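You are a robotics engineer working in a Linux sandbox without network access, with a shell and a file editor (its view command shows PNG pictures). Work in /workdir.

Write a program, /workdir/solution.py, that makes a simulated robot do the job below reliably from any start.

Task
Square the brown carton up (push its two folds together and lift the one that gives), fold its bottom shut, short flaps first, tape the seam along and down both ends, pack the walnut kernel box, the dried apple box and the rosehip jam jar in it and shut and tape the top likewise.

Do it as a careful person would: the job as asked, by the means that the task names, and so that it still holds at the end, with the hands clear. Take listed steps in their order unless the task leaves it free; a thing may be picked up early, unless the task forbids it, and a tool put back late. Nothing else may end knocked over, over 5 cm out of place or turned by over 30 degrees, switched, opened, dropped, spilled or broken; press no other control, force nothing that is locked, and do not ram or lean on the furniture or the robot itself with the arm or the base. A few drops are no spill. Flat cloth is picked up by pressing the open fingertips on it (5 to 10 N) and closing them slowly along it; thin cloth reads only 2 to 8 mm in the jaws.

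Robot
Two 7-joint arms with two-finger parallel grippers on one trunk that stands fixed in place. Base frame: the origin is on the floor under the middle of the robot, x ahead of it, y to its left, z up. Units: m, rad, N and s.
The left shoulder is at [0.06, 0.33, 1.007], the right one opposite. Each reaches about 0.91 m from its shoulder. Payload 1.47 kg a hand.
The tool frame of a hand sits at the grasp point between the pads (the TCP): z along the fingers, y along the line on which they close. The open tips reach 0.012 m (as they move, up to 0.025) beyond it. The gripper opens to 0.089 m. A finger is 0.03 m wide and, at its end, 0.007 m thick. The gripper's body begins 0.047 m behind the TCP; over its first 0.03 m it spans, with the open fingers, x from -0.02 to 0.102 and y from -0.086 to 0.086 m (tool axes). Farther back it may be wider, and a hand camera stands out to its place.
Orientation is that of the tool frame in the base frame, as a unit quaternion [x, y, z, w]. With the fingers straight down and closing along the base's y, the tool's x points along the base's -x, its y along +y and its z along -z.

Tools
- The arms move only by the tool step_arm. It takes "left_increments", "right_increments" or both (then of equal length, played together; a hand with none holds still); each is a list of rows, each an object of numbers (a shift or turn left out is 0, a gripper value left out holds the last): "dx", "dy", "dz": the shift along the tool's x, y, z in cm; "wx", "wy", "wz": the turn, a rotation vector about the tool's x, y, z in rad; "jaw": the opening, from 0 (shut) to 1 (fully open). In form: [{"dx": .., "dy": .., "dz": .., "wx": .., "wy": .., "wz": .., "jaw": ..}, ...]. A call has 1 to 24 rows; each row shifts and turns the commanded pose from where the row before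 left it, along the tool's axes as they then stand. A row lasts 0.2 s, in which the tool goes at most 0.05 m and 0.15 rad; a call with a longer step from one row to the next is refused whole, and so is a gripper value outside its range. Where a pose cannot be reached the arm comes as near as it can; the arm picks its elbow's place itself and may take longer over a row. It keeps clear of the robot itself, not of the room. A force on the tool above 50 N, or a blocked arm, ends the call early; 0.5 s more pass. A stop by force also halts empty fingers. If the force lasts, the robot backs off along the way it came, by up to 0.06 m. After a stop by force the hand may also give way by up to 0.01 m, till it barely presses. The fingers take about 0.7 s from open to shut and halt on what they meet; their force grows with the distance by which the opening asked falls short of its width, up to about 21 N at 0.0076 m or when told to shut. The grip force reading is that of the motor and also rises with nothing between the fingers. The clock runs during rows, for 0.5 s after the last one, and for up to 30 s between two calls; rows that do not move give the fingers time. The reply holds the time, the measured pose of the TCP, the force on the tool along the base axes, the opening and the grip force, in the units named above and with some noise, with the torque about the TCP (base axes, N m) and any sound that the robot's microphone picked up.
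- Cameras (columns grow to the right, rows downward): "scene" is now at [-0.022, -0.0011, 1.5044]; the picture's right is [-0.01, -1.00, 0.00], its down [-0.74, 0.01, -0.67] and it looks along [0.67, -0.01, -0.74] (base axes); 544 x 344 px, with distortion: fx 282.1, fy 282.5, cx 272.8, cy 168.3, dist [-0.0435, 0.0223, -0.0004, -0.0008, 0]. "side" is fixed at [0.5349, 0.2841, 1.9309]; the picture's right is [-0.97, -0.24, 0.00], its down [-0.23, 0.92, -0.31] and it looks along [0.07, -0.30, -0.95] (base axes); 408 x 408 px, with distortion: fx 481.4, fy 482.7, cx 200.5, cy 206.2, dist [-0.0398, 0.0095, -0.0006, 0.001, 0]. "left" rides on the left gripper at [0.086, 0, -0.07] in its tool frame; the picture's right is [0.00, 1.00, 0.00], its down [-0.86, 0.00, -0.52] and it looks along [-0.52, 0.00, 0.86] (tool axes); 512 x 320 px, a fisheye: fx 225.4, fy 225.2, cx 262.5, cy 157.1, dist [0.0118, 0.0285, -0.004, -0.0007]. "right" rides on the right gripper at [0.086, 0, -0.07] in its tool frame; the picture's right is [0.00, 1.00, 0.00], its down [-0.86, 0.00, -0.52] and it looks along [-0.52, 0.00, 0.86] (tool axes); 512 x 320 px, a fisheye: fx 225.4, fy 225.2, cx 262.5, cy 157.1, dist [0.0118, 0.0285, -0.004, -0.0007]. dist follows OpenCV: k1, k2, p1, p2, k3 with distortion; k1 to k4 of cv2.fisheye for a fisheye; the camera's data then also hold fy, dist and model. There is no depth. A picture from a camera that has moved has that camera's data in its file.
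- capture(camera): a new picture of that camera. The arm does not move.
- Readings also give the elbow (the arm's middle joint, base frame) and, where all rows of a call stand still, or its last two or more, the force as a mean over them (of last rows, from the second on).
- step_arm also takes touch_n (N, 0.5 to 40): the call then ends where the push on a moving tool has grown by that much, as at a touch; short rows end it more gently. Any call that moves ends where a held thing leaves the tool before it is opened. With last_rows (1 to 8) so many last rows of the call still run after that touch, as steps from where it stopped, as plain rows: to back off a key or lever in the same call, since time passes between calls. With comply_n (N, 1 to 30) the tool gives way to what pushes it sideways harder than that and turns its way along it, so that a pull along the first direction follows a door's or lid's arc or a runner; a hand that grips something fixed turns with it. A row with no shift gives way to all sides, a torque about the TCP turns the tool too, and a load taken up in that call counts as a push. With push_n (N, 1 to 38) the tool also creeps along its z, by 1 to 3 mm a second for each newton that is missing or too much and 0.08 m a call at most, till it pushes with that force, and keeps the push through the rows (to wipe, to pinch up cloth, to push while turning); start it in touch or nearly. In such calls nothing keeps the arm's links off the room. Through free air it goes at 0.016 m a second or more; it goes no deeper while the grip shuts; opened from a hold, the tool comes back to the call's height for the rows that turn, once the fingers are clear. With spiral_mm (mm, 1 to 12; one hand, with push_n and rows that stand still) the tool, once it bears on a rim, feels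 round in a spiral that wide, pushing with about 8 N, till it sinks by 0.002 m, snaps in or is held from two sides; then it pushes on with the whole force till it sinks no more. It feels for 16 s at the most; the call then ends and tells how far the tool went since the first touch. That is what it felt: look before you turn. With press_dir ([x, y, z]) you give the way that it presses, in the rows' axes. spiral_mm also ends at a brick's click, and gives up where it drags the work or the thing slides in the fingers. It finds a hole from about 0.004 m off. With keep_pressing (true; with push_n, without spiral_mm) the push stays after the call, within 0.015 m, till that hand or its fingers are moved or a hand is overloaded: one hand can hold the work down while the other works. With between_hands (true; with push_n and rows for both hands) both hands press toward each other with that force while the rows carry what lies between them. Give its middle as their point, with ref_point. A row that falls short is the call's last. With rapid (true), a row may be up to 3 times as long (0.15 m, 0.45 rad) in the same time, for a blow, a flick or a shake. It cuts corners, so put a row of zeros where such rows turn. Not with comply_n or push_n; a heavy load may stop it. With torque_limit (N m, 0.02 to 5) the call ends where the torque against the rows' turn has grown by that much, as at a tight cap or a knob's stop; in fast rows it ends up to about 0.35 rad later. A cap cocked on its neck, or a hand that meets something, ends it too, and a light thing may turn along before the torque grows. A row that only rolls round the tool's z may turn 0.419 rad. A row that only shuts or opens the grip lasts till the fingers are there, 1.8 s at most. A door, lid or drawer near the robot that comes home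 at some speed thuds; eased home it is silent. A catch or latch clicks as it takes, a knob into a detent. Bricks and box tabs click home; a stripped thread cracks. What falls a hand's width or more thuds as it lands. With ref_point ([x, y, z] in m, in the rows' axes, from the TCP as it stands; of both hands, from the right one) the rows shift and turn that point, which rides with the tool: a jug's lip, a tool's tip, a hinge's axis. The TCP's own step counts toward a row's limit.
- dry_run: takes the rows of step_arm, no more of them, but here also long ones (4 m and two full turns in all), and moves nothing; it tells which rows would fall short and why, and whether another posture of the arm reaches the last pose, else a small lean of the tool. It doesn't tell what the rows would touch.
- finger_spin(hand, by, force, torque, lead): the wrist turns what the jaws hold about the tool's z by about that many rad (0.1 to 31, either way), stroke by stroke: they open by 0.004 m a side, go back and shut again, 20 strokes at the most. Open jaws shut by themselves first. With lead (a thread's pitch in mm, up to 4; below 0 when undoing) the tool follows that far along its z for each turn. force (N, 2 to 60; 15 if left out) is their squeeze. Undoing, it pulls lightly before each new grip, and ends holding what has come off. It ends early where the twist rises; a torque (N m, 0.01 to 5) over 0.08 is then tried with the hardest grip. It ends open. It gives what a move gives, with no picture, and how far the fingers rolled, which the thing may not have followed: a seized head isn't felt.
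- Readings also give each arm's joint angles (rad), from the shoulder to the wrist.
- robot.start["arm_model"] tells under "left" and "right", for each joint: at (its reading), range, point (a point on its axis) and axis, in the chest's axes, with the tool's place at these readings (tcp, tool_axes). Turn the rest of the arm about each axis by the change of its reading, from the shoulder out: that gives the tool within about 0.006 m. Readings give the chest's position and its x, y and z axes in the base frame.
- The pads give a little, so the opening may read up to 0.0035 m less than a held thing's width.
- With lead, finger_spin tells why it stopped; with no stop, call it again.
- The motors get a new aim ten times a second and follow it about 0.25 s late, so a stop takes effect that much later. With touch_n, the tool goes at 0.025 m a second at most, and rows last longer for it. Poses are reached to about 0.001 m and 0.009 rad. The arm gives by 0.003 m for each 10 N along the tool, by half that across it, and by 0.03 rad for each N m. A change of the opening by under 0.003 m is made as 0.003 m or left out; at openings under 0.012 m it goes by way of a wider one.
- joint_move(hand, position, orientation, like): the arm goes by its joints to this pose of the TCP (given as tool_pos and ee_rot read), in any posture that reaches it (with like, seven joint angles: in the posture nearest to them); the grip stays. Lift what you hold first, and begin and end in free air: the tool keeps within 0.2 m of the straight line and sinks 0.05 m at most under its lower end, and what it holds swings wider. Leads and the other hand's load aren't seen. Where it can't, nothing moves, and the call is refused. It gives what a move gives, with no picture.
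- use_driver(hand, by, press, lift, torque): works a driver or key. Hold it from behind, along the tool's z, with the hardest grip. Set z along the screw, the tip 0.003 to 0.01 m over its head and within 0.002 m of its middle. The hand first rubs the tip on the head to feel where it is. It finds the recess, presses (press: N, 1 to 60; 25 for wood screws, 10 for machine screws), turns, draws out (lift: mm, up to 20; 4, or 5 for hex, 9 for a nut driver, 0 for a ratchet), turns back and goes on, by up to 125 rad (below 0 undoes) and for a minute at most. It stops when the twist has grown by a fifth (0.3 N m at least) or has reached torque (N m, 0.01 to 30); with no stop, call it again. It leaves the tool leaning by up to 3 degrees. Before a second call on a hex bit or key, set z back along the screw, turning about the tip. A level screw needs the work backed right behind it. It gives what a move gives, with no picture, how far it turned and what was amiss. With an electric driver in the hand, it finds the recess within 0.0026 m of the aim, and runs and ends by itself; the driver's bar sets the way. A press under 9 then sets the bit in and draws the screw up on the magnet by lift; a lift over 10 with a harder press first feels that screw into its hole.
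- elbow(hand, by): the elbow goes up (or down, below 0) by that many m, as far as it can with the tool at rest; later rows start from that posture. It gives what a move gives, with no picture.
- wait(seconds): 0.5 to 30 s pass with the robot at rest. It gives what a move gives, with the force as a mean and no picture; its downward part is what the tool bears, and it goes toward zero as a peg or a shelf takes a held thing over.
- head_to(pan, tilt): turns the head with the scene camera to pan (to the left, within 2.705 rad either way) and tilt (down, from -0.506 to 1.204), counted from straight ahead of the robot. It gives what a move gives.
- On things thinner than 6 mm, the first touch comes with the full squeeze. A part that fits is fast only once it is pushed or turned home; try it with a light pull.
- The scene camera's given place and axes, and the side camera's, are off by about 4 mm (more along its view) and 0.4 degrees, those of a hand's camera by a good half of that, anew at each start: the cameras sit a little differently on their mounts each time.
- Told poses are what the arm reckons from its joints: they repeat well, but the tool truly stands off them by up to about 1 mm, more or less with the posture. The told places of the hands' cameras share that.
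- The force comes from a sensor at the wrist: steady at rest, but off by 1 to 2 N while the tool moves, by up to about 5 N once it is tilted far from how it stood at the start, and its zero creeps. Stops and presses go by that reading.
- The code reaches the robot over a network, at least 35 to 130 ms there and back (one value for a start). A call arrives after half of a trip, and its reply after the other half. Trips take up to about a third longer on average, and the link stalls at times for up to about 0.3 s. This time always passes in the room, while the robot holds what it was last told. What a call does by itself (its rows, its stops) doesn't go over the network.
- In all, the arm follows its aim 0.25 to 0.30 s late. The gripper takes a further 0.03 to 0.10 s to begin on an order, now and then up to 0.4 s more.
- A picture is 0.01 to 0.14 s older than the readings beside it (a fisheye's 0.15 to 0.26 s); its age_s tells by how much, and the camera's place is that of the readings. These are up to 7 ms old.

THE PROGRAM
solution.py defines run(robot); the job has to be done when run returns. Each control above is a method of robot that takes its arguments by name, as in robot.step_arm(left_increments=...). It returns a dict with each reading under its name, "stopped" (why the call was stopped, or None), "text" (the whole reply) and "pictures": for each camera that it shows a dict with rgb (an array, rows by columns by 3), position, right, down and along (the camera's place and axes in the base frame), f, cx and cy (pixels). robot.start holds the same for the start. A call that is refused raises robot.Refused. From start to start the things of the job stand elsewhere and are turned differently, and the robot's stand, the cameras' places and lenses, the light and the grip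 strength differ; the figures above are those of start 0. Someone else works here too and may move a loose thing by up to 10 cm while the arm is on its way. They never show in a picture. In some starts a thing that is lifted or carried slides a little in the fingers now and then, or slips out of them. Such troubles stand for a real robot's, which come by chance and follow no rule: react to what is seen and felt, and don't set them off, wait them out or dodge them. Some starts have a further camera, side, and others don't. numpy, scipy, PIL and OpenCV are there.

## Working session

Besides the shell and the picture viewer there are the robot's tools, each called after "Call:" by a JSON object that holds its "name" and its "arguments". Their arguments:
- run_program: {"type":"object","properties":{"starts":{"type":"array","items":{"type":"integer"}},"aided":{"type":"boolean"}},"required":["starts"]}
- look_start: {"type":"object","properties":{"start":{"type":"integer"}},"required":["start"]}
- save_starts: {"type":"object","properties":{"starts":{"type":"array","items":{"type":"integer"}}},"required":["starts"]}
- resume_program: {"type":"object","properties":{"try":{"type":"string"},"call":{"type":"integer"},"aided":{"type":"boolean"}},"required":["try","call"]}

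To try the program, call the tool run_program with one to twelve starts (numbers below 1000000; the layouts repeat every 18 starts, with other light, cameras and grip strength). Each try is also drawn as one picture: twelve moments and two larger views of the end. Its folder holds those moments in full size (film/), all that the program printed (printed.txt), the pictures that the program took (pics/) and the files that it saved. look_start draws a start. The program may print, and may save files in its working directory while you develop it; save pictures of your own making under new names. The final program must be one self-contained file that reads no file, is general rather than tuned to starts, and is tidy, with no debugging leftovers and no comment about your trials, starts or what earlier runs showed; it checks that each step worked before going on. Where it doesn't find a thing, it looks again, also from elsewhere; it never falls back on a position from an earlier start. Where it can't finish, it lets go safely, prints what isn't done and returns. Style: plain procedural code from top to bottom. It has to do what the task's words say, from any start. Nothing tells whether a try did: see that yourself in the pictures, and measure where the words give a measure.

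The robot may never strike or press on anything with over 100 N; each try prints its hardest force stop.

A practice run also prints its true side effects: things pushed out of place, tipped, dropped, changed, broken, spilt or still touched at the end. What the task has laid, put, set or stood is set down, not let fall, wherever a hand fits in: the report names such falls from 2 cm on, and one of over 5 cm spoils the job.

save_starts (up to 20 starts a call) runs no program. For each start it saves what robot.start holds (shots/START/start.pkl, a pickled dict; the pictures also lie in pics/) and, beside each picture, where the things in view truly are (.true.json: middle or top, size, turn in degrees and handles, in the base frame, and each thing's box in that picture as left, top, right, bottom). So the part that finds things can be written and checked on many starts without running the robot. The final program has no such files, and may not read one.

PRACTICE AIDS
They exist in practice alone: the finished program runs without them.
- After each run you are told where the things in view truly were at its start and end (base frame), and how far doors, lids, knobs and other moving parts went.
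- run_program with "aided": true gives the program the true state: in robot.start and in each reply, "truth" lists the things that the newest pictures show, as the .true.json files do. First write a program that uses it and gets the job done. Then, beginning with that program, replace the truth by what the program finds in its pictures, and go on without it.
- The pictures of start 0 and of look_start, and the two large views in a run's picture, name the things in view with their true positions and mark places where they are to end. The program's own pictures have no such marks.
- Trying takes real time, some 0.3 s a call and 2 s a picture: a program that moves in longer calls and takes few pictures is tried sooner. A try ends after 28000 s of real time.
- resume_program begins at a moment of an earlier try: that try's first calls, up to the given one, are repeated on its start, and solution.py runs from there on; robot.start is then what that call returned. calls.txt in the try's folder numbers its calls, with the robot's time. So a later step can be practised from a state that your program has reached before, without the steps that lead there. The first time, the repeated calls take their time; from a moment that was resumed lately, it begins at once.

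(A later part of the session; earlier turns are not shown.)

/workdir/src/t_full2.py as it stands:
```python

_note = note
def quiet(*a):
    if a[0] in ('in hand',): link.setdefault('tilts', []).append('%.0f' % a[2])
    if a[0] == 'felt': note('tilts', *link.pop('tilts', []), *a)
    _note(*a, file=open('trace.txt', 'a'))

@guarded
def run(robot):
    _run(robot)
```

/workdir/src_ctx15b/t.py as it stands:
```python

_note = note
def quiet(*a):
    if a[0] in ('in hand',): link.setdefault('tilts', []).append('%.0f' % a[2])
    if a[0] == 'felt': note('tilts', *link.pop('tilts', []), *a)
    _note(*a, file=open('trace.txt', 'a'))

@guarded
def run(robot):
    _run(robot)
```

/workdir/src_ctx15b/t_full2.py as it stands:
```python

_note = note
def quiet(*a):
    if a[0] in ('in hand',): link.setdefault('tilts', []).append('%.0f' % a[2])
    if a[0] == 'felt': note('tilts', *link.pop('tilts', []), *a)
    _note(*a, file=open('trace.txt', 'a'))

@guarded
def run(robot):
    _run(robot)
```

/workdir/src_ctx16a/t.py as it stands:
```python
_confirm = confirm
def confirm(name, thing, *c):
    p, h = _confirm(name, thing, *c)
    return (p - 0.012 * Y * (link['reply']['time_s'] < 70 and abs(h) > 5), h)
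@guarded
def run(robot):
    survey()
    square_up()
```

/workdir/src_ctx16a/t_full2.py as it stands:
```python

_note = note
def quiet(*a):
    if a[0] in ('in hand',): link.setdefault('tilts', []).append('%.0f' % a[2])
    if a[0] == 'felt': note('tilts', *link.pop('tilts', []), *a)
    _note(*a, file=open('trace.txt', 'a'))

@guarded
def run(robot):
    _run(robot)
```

```bash
cd /workdir && cat src/t.py && cat b.sh && wc -l src/*.py && grep -n "def push_folds" -A110 src/c_job.py
```

```text
@guarded
def run(robot):
    survey()
    attempt(HANDS, square_up)
cd /workdir; cat src/a_core.py src/b_see.py src/c_job.py src/dbg.py src/t.py > solution.py 2>/dev/null; python3 -m py_compile solution.py
   494 src/a_core.py
   459 src/b_see.py
   973 src/c_job.py
    76 src/dbg.py
   124 src/fake.py
     4 src/t.py
    34 src/t_drop.py
     3 src/t_full.py
    10 src/t_full2.py
  2177 total
37:def push_folds(place, heading):
38-    """Pushes the two folds together and lifts the right one.
39-
40-    It gives only if the left fingertips are right down on the table, at the lower layer of card.
41-    On the way the carton is turned square to the table and slid clear of the goods.
42-    """
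43-    ex, ey = axes(heading)
44-    fold = place + (LENGTH / 2 - 0.001) * ey
45-    middle = fold - (LENGTH + WALL_SPAN) / 2 * ey
46-    end = middle + (LENGTH + WALL_SPAN) / 2 * Y
47-    room = min([seen[name][0][1] - 0.045 - end[1] for name in GOODS if abs(seen[name][0][0] - end[0]) < 0.17], default=1)
48-    crowded = room < 0.06
49-    off_board = -0.015 * crowded * ey
50-    slide = vec(0.65 - end[0], -np.clip(0.125 - room, 0, 0.07), 0) - off_board
51-
52-    def carried(pose, part=1):
53-        swing = turn(Z, -heading * part)
54-        return middle + swing @ (pose[0] - middle) + slide * part, swing @ pose[1]
55-
56-    left_spot, right_spot = vec(-0.008, 0.006, 0.025), vec(-0.008, -0.006, 0.025)
57-    left = placed(fold - 0.015 * ex + 0.006 * ey, tool(-Z - 0.16 * ey + 0.27 * ex, ex), left_spot)
58-    right = placed(fold - 0.015 * ex - (LENGTH + WALL_SPAN + 0.012) * ey,
59-                   tool(-Z - 0.09 * ey + 0.18 * ex, ex), right_spot)
60-    leant = tool(-Z - 0.7 * Y + 0.2 * X, X)
61-    enter('left', [shifted(left, 0.2 * Z - 0.04 * ex), left, carried(left), (carried(left)[0], leant)])
62-    enter('right', [shifted(right, 0.2 * Z - 0.04 * ex), right, leaning(end + slide, 85), leaning(end + slide, 135)])
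63-    move([shifted(left, 0.1 * Z), shifted(left, 0.02 * Z)], [shifted(right, 0.1 * Z), shifted(right, 0.02 * Z)],
64-         left_jaw=0, right_jaw=0, rest=1)
65-    correction = (confirm(CARTON, lying_shape(2), *HANDS)[0] - place) / 2
66-    move(shifted(aim['left'], correction), shifted(aim['right'], correction))
67-    if not beside_fold(ey, 2 if crowded else 4):
68-        if crowded:
69-            draw_aside(ey)
70-        raise GiveUp('the left fingertips did not get down beside the fold')
71-    quiet('left tip', tip_of('left'))
72-    if feel('right', -0.0135 * Z) or not feel('right', 0.04 * ey, 4):
73-        raise GiveUp('the right fingertips did not find the fold')
74-    move(shifted(aim['left'], off_board), shifted(aim['right'], off_board), step=0.005, rest=1)
75-    left, right = shifted(aim['left'], (TABLE + 0.002 - tip_of('left')[2]) * Z), aim['right']
76-
77-    def squeezed(angle, squeeze):
78-        part = np.clip((angle - 14) / 38, 0, 1)
79-        lift = turn(Z, heading) @ (fold_arc(angle) - fold_arc(2))
80-        return (carried(shifted(left, 0.002 * part * Z - squeeze / 2 * ey), part),
81-                carried(shifted(right, lift + squeeze / 2 * ey), part))
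82-
83-    stages = (2, 0), (3, 0.012), (5, 0.024), (8, 0.032), (14, 0.03), (22, 0.018), (32, 0.01), (42, 0.007), (52, 0.005)
84-    lefts, rights = [[squeezed(*stage)[i] for stage in stages] for i in (0, 1)]
85-    move(lefts, rights, step=0.006, rest=3)
86-    quiet('gave', force_on('left'), force_on('right'), tip_of('left'))
87-    if not 2 < (force_on('left') - force_on('right'))[1] / 2 < 14:
88-        move(lefts[::-1], rights[::-1], step=0.006)
89-        move(shifted(lefts[0], 0.004 * (ey + Z)), shifted(rights[0], -0.004 * ey))
90-        raise GiveUp('the fold did not give')
91-    go('left', placed(aim['left'][0] + aim['left'][1] @ left_spot + 0.004 * Z, leant, left_spot))
92-    go('right', [squeezed(angle, 0.004)[1] for angle in (62, 72, 80, 85)], step=0.01, rest=1)
93-    go('right', [squeezed(angle, 0.004)[1] for angle in (70, 55)], step=0.015)
94-    go('right', [shifted(aim['right'], fold_arc(angle) - fold_arc(55) - 0.002 * Y) for angle in (40, 25)], step=0.015)
95-    position, rotation = pose_of('left')
96-    move(shifted(aim['left'], 0.02 * Y + 0.1 * Z), shifted(aim['right'], -0.015 * Y))
97-    rise('left')
98-    seen[CARTON] = vec(end[0] + slide[0] + correction[0], (position + rotation @ left_spot)[1] - LENGTH / 2, TABLE), 0
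99-
100-
101-def overbend_walls(place, angle):
102-    """Pins the lowest flap and leans the walls from their angle far past square, so that they spring back to it."""
103-    fold = place + LENGTH / 2 * Y
104-    pin = placed(fold - 0.125 * Y - (HEIGHT / 2 + FLAP - 0.015) * X + 0.009 * Z,
105-                 tool(pointing(-15, 28), Z), vec(-0.015, 0, 0.025))
106-    before = shifted(pin, -0.04 * X)
107-    way = [shifted(before, 0.2 * Z + 0.06 * Y), shifted(before, 0.05 * Z), before]
108-    enter('left', way + [pin])
109-    go('left', way, jaw=0.012)
110-    go('left', pin, step=0.02)
111-    if not feel('left', -0.02 * Z, 3):
112-        raise GiveUp('the lowest flap was not found')
113-    pinning = shifted(aim['left'], -0.009 * Z - 0.004 * X)
114-    go('right', shifted(leaning(fold, angle - 3), -0.014 * Y))
115-    go('left', pinning, step=0.01, rest=3)
116-    zero = force_on('right')
117-    if not feel('right', 0.035 * Y, 3):
118-        raise GiveUp('the upper fold was not found')
119-    found = aim['right'][0] - leaning(fold, angle)[0] + 0.003 * Y
120-    go('right', [shifted(leaning(fold, angle), found * max(0, 1.3 - angle / 80))
121-                 for angle in range(angle + 4, 131, 10)], step=0.015, rest=3)
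122-    for angle in range(133, 146, 3):
123-        go('right', leaning(fold, angle), rest=3)
124-        if np.linalg.norm(force_on('right') - zero) > 10:
125-            break
126-    go('right', [leaning(fold, angle) for angle in range(130, 59, -10)], step=0.02)
127-    shift('right', -0.03 * Y + 0.06 * Z)
128-    go('left', [shifted(pin, 0.004 * Z), before], step=0.02)
129-    go('left', [shifted(before, -0.03 * X), shifted(before, -0.03 * X + 0.25 * Z + 0.06 * Y)])
130-    park('right')
131-
132-
133-def square_up():
134-    """Makes the flat carton a square tube, and checks that it stays one."""
135-    push_folds(*find(CARTON, lying_shape(2), 'right'))
136-    overbend_walls(seen[CARTON][0], 26)
137-    pictures = look('left')
138-    if not sight(CARTON, lying_shape(85), pictures):
139-        raise GiveUp('the carton did not stay square')
140-
141-
142-def stand_carton():
143-    """Takes the lying tube by its uppermost flap and stands it, bottom up, at the work spot."""
144-    place, heading = seen[CARTON]
145-    ex, ey = axes(heading)
146-    middle = place + 0.0745 * Z - 0.006 * ey
147-    reach, along = HEIGHT / 2 + FLAP - 0.008, 0.04
```

Call:
{"name": "run_program", "arguments": {"starts": [122,121,124,119], "aided": true}}

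```text
start 122: the program ran to its end; ended at 132 s after 82 calls; force stops 0; side effects: none; picture: runs/134_start122/film.png
truly, at the start (base frame, m): brown carton middle [0.646, -0.122, 0.742], turned -89.0 degrees; walnut kernel box middle [0.65, 0.152, 0.769], turned -28.0 degrees; brown carton inside top [0.604, -0.123, 0.813], turned -89.0 degrees; dried apple box middle [0.606, 0.067, 0.767], turned -22.0 degrees; rosehip jam jar middle [0.693, 0.233, 0.781], turned -18.0 degrees; produce board middle [0.649, 0.149, 0.744], turned -28.0 degrees; brown carton back bottom flap middle [0.565, -0.264, 0.751], turned to 0.0 degrees (shut 90.0, open 0.0); brown carton front bottom flap middle [0.562, -0.124, 0.742], turned to 0.0 degrees (shut 90.0, open 0.0); brown carton left bottom flap middle [0.565, -0.094, 0.748], turned to 0.0 degrees (shut 90.0, open 0.0); brown carton back wall middle [0.649, -0.262, 0.751], turned to 178.0 degrees (shut 90.0, open 0.0); brown carton left wall middle [0.645, -0.092, 0.748], turned to 2.0 degrees (shut 90.0, open 0.0); brown carton left top flap middle [0.725, -0.09, 0.748], turned to 0.0 degrees (shut 90.0, open 0.0); brown carton back top flap middle [0.733, -0.26, 0.751], turned to 0.0 degrees (shut 90.0, open 0.0)
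truly, at the end (base frame, m): brown carton middle [0.653, -0.197, 0.742], turned -90.0 degrees; walnut kernel box middle [0.65, 0.152, 0.769], turned -28.0 degrees; brown carton inside top [0.61, -0.197, 0.814], turned -90.0 degrees; dried apple box middle [0.606, 0.067, 0.767], turned -22.0 degrees; rosehip jam jar middle [0.693, 0.233, 0.781], turned -18.0 degrees; brown carton back bottom flap middle [0.569, -0.206, 0.885], turned to 0.0 degrees (shut 90.0, open 0.0); brown carton back wall middle [0.653, -0.206, 0.885], turned to 93.7 degrees (shut 90.0, open 0.0); brown carton left bottom flap middle [0.572, -0.1, 0.814], turned to 0.0 degrees (shut 90.0, open 0.0); brown carton right bottom flap middle [0.573, -0.304, 0.813], turned to -0.0 degrees (shut 90.0, open 0.0); brown carton left wall middle [0.652, -0.1, 0.814], turned to 86.3 degrees (shut 90.0, open 0.0); brown carton front bottom flap middle [0.569, -0.198, 0.742], turned to -0.0 degrees (shut 90.0, open 0.0); brown carton back top flap middle [0.736, -0.205, 0.885], turned to 0.0 degrees (shut 90.0, open 0.0); brown carton right wall middle [0.653, -0.303, 0.813], turned to 86.3 degrees (shut 90.0, open 0.0); brown carton left top flap middle [0.732, -0.099, 0.814], turned to 0.0 degrees (shut 90.0, open 0.0); blue tape gun middle [0.719, -0.51, 0.769], turned 0.0 degrees; brown carton front top flap middle [0.736, -0.197, 0.742], turned to 0.0 degrees (shut 90.0, open 0.0)
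truly, parts that move: brown carton back bottom flap turns from 90 (shut) to 0 (open) degrees: 0 at the start, 0 to 0 on the way, 0 at the end; brown carton front bottom flap turns from 90 (shut) to 0 (open) degrees: 0 at the start, -0.1 to 0.1 on the way, -0 at the end; brown carton left bottom flap turns from 90 (shut) to 0 (open) degrees: 0 at the start, 0 to 0 on the way, 0 at the end; brown carton back wall turns from 90 (shut) to 0 (open) degrees: 178 at the start, 45 to 178 on the way, 93.7 at the end; brown carton left wall turns from 90 (shut) to 0 (open) degrees: 2 at the start, 2 to 135 on the way, 86.3 at the end; brown carton left top flap turns from 90 (shut) to 0 (open) degrees: 0 at the start, 0 to 0 on the way, 0 at the end; brown carton back top flap turns from 90 (shut) to 0 (open) degrees: 0 at the start, 0 to 0 on the way, 0 at the end; brown carton front top flap turns from 90 (shut) to 0 (open) degrees: 0 at the start, 0 to 0 on the way, 0 at the end
#31 drawn [-0.300 2.3 4.8]
Trying again, because the left fingertips did not get down beside the fold.
#82 DONE

start 121: the program ran to its end; ended at 107 s after 60 calls; force stops 0; side effects: none; picture: runs/134_start121/film.png
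truly, at the start (base frame, m): brown carton middle [0.652, -0.193, 0.742], turned -72.0 degrees; walnut kernel box middle [0.712, 0.088, 0.769], turned -12.0 degrees; brown carton inside top [0.612, -0.206, 0.813], turned -72.0 degrees; dried apple box middle [0.693, -0.005, 0.767], turned -6.0 degrees; rosehip jam jar middle [0.731, 0.178, 0.781], turned -2.0 degrees; brown carton back bottom flap middle [0.617, -0.352, 0.751], turned to 0.0 degrees (shut 90.0, open 0.0); brown carton front bottom flap middle [0.572, -0.219, 0.742], turned to 0.0 degrees (shut 90.0, open 0.0); brown carton left bottom flap middle [0.567, -0.189, 0.748], turned to 0.0 degrees (shut 90.0, open 0.0); brown carton back wall middle [0.696, -0.325, 0.751], turned to 178.0 degrees (shut 90.0, open 0.0); brown carton left wall middle [0.643, -0.164, 0.748], turned to 2.0 degrees (shut 90.0, open 0.0); brown carton back top flap middle [0.776, -0.299, 0.751], turned to 0.0 degrees (shut 90.0, open 0.0); brown carton front top flap middle [0.732, -0.166, 0.742], turned to 0.0 degrees (shut 90.0, open 0.0); brown carton left top flap middle [0.718, -0.139, 0.748], turned to 0.0 degrees (shut 90.0, open 0.0); blue tape gun middle [0.74, -0.549, 0.769], turned -16.0 degrees; produce board middle [0.711, 0.085, 0.744], turned -12.0 degrees
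truly, at the end (base frame, m): walnut kernel box middle [0.712, 0.091, 0.769], turned -12.0 degrees; brown carton inside top [0.607, -0.256, 0.814], turned -89.0 degrees; dried apple box middle [0.693, -0.002, 0.767], turned -6.0 degrees; rosehip jam jar middle [0.73, 0.181, 0.781], turned -1.0 degrees; brown carton back bottom flap middle [0.565, -0.263, 0.885], turned to 0.0 degrees (shut 90.0, open 0.0); brown carton back wall middle [0.649, -0.262, 0.885], turned to 92.7 degrees (shut 90.0, open 0.0); brown carton left bottom flap middle [0.567, -0.158, 0.814], turned to 0.0 degrees (shut 90.0, open 0.0); brown carton right bottom flap middle [0.57, -0.361, 0.813], turned to -0.0 degrees (shut 90.0, open 0.0); brown carton left wall middle [0.647, -0.157, 0.814], turned to 87.3 degrees (shut 90.0, open 0.0); brown carton front bottom flap middle [0.565, -0.257, 0.742], turned to -0.0 degrees (shut 90.0, open 0.0); brown carton back top flap middle [0.733, -0.26, 0.885], turned to 0.0 degrees (shut 90.0, open 0.0); brown carton right wall middle [0.65, -0.36, 0.814], turned to 87.3 degrees (shut 90.0, open 0.0); brown carton left top flap middle [0.727, -0.155, 0.814], turned to 0.0 degrees (shut 90.0, open 0.0); blue tape gun middle [0.74, -0.549, 0.769], turned -16.0 degrees; brown carton front top flap middle [0.733, -0.254, 0.742], turned to 0.2 degrees (shut 90.0, open 0.0)
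truly, parts that move: brown carton back bottom flap turns from 90 (shut) to 0 (open) degrees: 0 at the start, 0 to 0 on the way, 0 at the end; brown carton front bottom flap turns from 90 (shut) to 0 (open) degrees: 0 at the start, -0.1 to 0.1 on the way, -0 at the end; brown carton left bottom flap turns from 90 (shut) to 0 (open) degrees: 0 at the start, 0 to 0 on the way, 0 at the end; brown carton back wall turns from 90 (shut) to 0 (open) degrees: 178 at the start, 45 to 178 on the way, 92.7 at the end; brown carton left wall turns from 90 (shut) to 0 (open) degrees: 2 at the start, 2 to 135 on the way, 87.3 at the end; brown carton back top flap turns from 90 (shut) to 0 (open) degrees: 0 at the start, 0 to 0 on the way, 0 at the end; brown carton front top flap turns from 90 (shut) to 0 (open) degrees: 0 at the start, 0 to 0.2 on the way, 0.2 at the end; brown carton left top flap turns from 90 (shut) to 0 (open) degrees: 0 at the start, 0 to 0 on the way, 0 at the end
#60 DONE

start 124: the program ran to its end; ended at 108 s after 63 calls; force stops 0; side effects: none; picture: runs/134_start124/film.png
truly, at the start (base frame, m): brown carton middle [0.628, -0.192, 0.742], turned -84.0 degrees; walnut kernel box middle [0.773, 0.086, 0.769], turned 13.0 degrees; brown carton inside top [0.586, -0.197, 0.813], turned -84.0 degrees; dried apple box middle [0.796, -0.006, 0.767], turned 19.0 degrees; rosehip jam jar middle [0.752, 0.176, 0.781], turned 23.0 degrees; brown carton front bottom flap middle [0.544, -0.202, 0.742], turned to 0.0 degrees (shut 90.0, open 0.0); brown carton back bottom flap middle [0.56, -0.341, 0.751], turned to 0.0 degrees (shut 90.0, open 0.0); brown carton left bottom flap middle [0.545, -0.171, 0.748], turned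 to 0.0 degrees (shut 90.0, open 0.0); brown carton left wall middle [0.624, -0.162, 0.748], turned to 2.0 degrees (shut 90.0, open 0.0); brown carton back wall middle [0.643, -0.331, 0.751], turned to 178.0 degrees (shut 90.0, open 0.0); brown carton left top flap middle [0.704, -0.153, 0.748], turned to 0.0 degrees (shut 90.0, open 0.0); brown carton front top flap middle [0.711, -0.183, 0.742], turned to 0.0 degrees (shut 90.0, open 0.0); brown carton back top flap middle [0.727, -0.322, 0.751], turned to 0.0 degrees (shut 90.0, open 0.0)
truly, at the end (base frame, m): brown carton middle [0.645, -0.255, 0.742], turned -90.0 degrees; walnut kernel box middle [0.773, 0.086, 0.769], turned 13.0 degrees; brown carton inside top [0.603, -0.256, 0.814], turned -90.0 degrees; dried apple box middle [0.796, -0.006, 0.767], turned 19.0 degrees; rosehip jam jar middle [0.752, 0.176, 0.781], turned 23.0 degrees; brown carton back bottom flap middle [0.561, -0.264, 0.885], turned to 0.0 degrees (shut 90.0, open 0.0); brown carton back wall middle [0.645, -0.264, 0.885], turned to 93.4 degrees (shut 90.0, open 0.0); brown carton left bottom flap middle [0.565, -0.158, 0.814], turned to 0.0 degrees (shut 90.0, open 0.0); brown carton right bottom flap middle [0.566, -0.362, 0.813], turned to -0.0 degrees (shut 90.0, open 0.0); brown carton left wall middle [0.645, -0.158, 0.814], turned to 86.6 degrees (shut 90.0, open 0.0); brown carton front bottom flap middle [0.561, -0.256, 0.742], turned to -0.0 degrees (shut 90.0, open 0.0); brown carton back top flap middle [0.729, -0.263, 0.885], turned to 0.0 degrees (shut 90.0, open 0.0); brown carton right wall middle [0.646, -0.361, 0.813], turned to 86.6 degrees (shut 90.0, open 0.0); brown carton left top flap middle [0.724, -0.157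, 0.814], turned to 0.0 degrees (shut 90.0, open 0.0); blue tape gun middle [0.699, -0.603, 0.769], turned -14.0 degrees; brown carton front top flap middle [0.729, -0.255, 0.742], turned to 0.0 degrees (shut 90.0, open 0.0)
truly, parts that move: brown carton front bottom flap turns from 90 (shut) to 0 (open) degrees: 0 at the start, 0 to 0.1 on the way, -0 at the end; brown carton back bottom flap turns from 90 (shut) to 0 (open) degrees: 0 at the start, 0 to 0 on the way, 0 at the end; brown carton left bottom flap turns from 90 (shut) to 0 (open) degrees: 0 at the start, 0 to 0 on the way, 0 at the end; brown carton left wall turns from 90 (shut) to 0 (open) degrees: 2 at the start, 2 to 135 on the way, 86.6 at the end; brown carton back wall turns from 90 (shut) to 0 (open) degrees: 178 at the start, 45 to 178 on the way, 93.4 at the end; brown carton left top flap turns from 90 (shut) to 0 (open) degrees: 0 at the start, 0 to 0 on the way, 0 at the end; brown carton front top flap turns from 90 (shut) to 0 (open) degrees: 0 at the start, 0 to 0 on the way, 0 at the end; brown carton back top flap turns from 90 (shut) to 0 (open) degrees: 0 at the start, 0 to 0 on the way, 0 at the end
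#63 DONE

start 119: the program ran to its end; ended at 108 s after 62 calls; force stops 0; side effects: none; picture: runs/134_start119/film.png
truly, at the start (base frame, m): walnut kernel box middle [0.696, 0.218, 0.769], turned -149.0 degrees; brown carton inside top [0.629, -0.14, 0.813], turned -81.0 degrees; dried apple box middle [0.647, 0.3, 0.767], turned -144.0 degrees; rosehip jam jar middle [0.744, 0.139, 0.781], turned -139.0 degrees; brown carton left bottom flap middle [0.587, -0.116, 0.748], turned to 0.0 degrees (shut 90.0, open 0.0); brown carton front bottom flap middle [0.588, -0.146, 0.742], turned to 0.0 degrees (shut 90.0, open 0.0); brown carton back bottom flap middle [0.61, -0.284, 0.751], turned to 0.0 degrees (shut 90.0, open 0.0); brown carton left wall middle [0.666, -0.103, 0.748], turned to 2.0 degrees (shut 90.0, open 0.0); brown carton back wall middle [0.693, -0.271, 0.751], turned to 178.0 degrees (shut 90.0, open 0.0); produce board middle [0.695, 0.221, 0.744], turned -149.0 degrees; brown carton left top flap middle [0.745, -0.09, 0.748], turned to 0.0 degrees (shut 90.0, open 0.0); brown carton front top flap middle [0.753, -0.119, 0.742], turned to 0.0 degrees (shut 90.0, open 0.0)
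truly, at the end (base frame, m): brown carton middle [0.652, -0.126, 0.742], turned -90.0 degrees; walnut kernel box middle [0.696, 0.218, 0.769], turned -149.0 degrees; brown carton inside top [0.61, -0.126, 0.814], turned -90.0 degrees; dried apple box middle [0.647, 0.3, 0.767], turned -144.0 degrees; rosehip jam jar middle [0.744, 0.139, 0.781], turned -139.0 degrees; brown carton back bottom flap middle [0.568, -0.131, 0.885], turned to 0.0 degrees (shut 90.0, open 0.0); brown carton back wall middle [0.652, -0.131, 0.885], turned to 92.0 degrees (shut 90.0, open 0.0); brown carton left bottom flap middle [0.572, -0.027, 0.814], turned to 0.0 degrees (shut 90.0, open 0.0); brown carton right bottom flap middle [0.572, -0.23, 0.813], turned to -0.0 degrees (shut 90.0, open 0.0); brown carton left wall middle [0.652, -0.027, 0.814], turned to 88.0 degrees (shut 90.0, open 0.0); brown carton front bottom flap middle [0.568, -0.126, 0.742], turned to -0.0 degrees (shut 90.0, open 0.0); brown carton back top flap middle [0.736, -0.131, 0.885], turned to 0.0 degrees (shut 90.0, open 0.0); brown carton right wall middle [0.652, -0.23, 0.814], turned to 88.0 degrees (shut 90.0, open 0.0); brown carton left top flap middle [0.731, -0.026, 0.814], turned to 0.0 degrees (shut 90.0, open 0.0); blue tape gun middle [0.707, -0.477, 0.769], turned -10.0 degrees; brown carton front top flap middle [0.736, -0.126, 0.742], turned to 0.0 degrees (shut 90.0, open 0.0)
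truly, parts that move: brown carton left bottom flap turns from 90 (shut) to 0 (open) degrees: 0 at the start, 0 to 0 on the way, 0 at the end; brown carton front bottom flap turns from 90 (shut) to 0 (open) degrees: 0 at the start, -0.1 to 0.2 on the way, -0 at the end; brown carton back bottom flap turns from 90 (shut) to 0 (open) degrees: 0 at the start, 0 to 0 on the way, 0 at the end; brown carton left wall turns from 90 (shut) to 0 (open) degrees: 2 at the start, 2 to 135 on the way, 88 at the end; brown carton back wall turns from 90 (shut) to 0 (open) degrees: 178 at the start, 45 to 178 on the way, 92 at the end; brown carton left top flap turns from 90 (shut) to 0 (open) degrees: 0 at the start, 0 to 0 on the way, 0 at the end; brown carton front top flap turns from 90 (shut) to 0 (open) degrees: 0 at the start, 0 to 0.1 on the way, 0 at the end; brown carton back top flap turns from 90 (shut) to 0 (open) degrees: 0 at the start, 0 to 0 on the way, 0 at the end
#62 DONE
```

```bash
cd /workdir && grep -H -E "gave|left tip" runs/134_*/trace.txt | cut -c1-220; sed -n 1,36p src/c_job.py
```

```text
runs/134_start119/trace.txt:#28 left tip [0.644 -0.0219 0.744]
runs/134_start119/trace.txt:#33 gave [-0.900 4.6 1.4] [-0.200 -3.8 1.7] [0.647 -0.0193 0.744]
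runs/134_start121/trace.txt:#28 left tip [0.608 -0.0877 0.744]
runs/134_start121/trace.txt:#33 gave [-1.000 4.5 2.5] [0.300 -3.7 0.300] [0.640 -0.147 0.744]
runs/134_start122/trace.txt:#47 left tip [0.634 -0.0300 0.743]
runs/134_start122/trace.txt:#53 gave [-0.200 6.8 0.300] [0.300 -4.9 3.1] [0.646 -0.0907 0.743]
runs/134_start124/trace.txt:#28 left tip [0.609 -0.0832 0.743]
runs/134_start124/trace.txt:#34 gave [-0.700 6.9 1.4] [0.300 -6.0 2.9] [0.641 -0.150 0.744]


# ---------------------------------------------------------------- squaring the carton

def fold_arc(angle):
    """The way from the lower crease of the right wall to its upper one."""
    return WALL_SPAN * (Z * sin(angle) - Y * cos(angle))


def leaning(fold, angle):
    """The pose in which the right fingertips hold the right wall at an angle to the table."""
    lean, over = np.interp(angle, [30, 100], [0, 22]), np.interp(angle, [80, 110], [0, 1])
    point = fold - LENGTH * Y - 0.008 * X + (0.007 * over - 0.004) * Z + fold_arc(angle) * (1 - 0.09 * over)
    return placed(point - 0.003 * (Y * sin(angle) + Z * cos(angle)),
                  tool(-Z * cos(lean) + Y * sin(lean) + 0.15 * X, X), vec(0, -0.006, 0.025))


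def draw_aside(ey):
    """From its left fold, draws the flat carton a little away from the goods under the left fingertips."""
    go('left', [shifted(aim['left'], 0.015 * Z), shifted(aim['left'], 0.015 * Z - 0.05 * ey)], step=0.02)
    feel('left', -0.025 * Z, 3)
    go('left', [shifted(aim['left'], -0.003 * Z), shifted(aim['left'], -0.003 * Z - 0.025 * ey)], step=0.005, rest=2)
    note('drawn', force_on('left'))
    shift('left', 0.02 * Z)


def beside_fold(ey, tries):
    """Lowers the left fingertips on to the table. Each time the carton's edge is in the way, they go farther out."""
    for outward in (0, 0, 0.006, 0.006)[:tries]:
        if outward:
            go('left', [shifted(aim['left'], 0.004 * Z), shifted(aim['left'], 0.004 * Z + outward * ey)], rest=1)
        if feel('left', (TABLE - 0.005 - tip_of('left')[2]) * Z) and tip_of('left')[2] < TABLE + 0.0055:
            return True
    return False
```

```bash
cd /workdir && cp src/t_full2.py src/t.py && python3 mk.py && awk '{ if (length($0)>m) m=length($0) } END {print m, NR}' solution.py && grep -n -E "note\(|quiet\(|truth|open\(|pickle" solution.py; python3 -m py_compile solution.py && cp solution.py tmp/clean_17a.py && rm -rf src_ctx17a && cp -r src src_ctx17a && python3 -m pyflakes solution.py 2>&1 | head
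```

```text
1900 lines; longest 125 ; over 130: 0
125 1900
1594:def hold_open():
python3.13: No module named pyflakes
```

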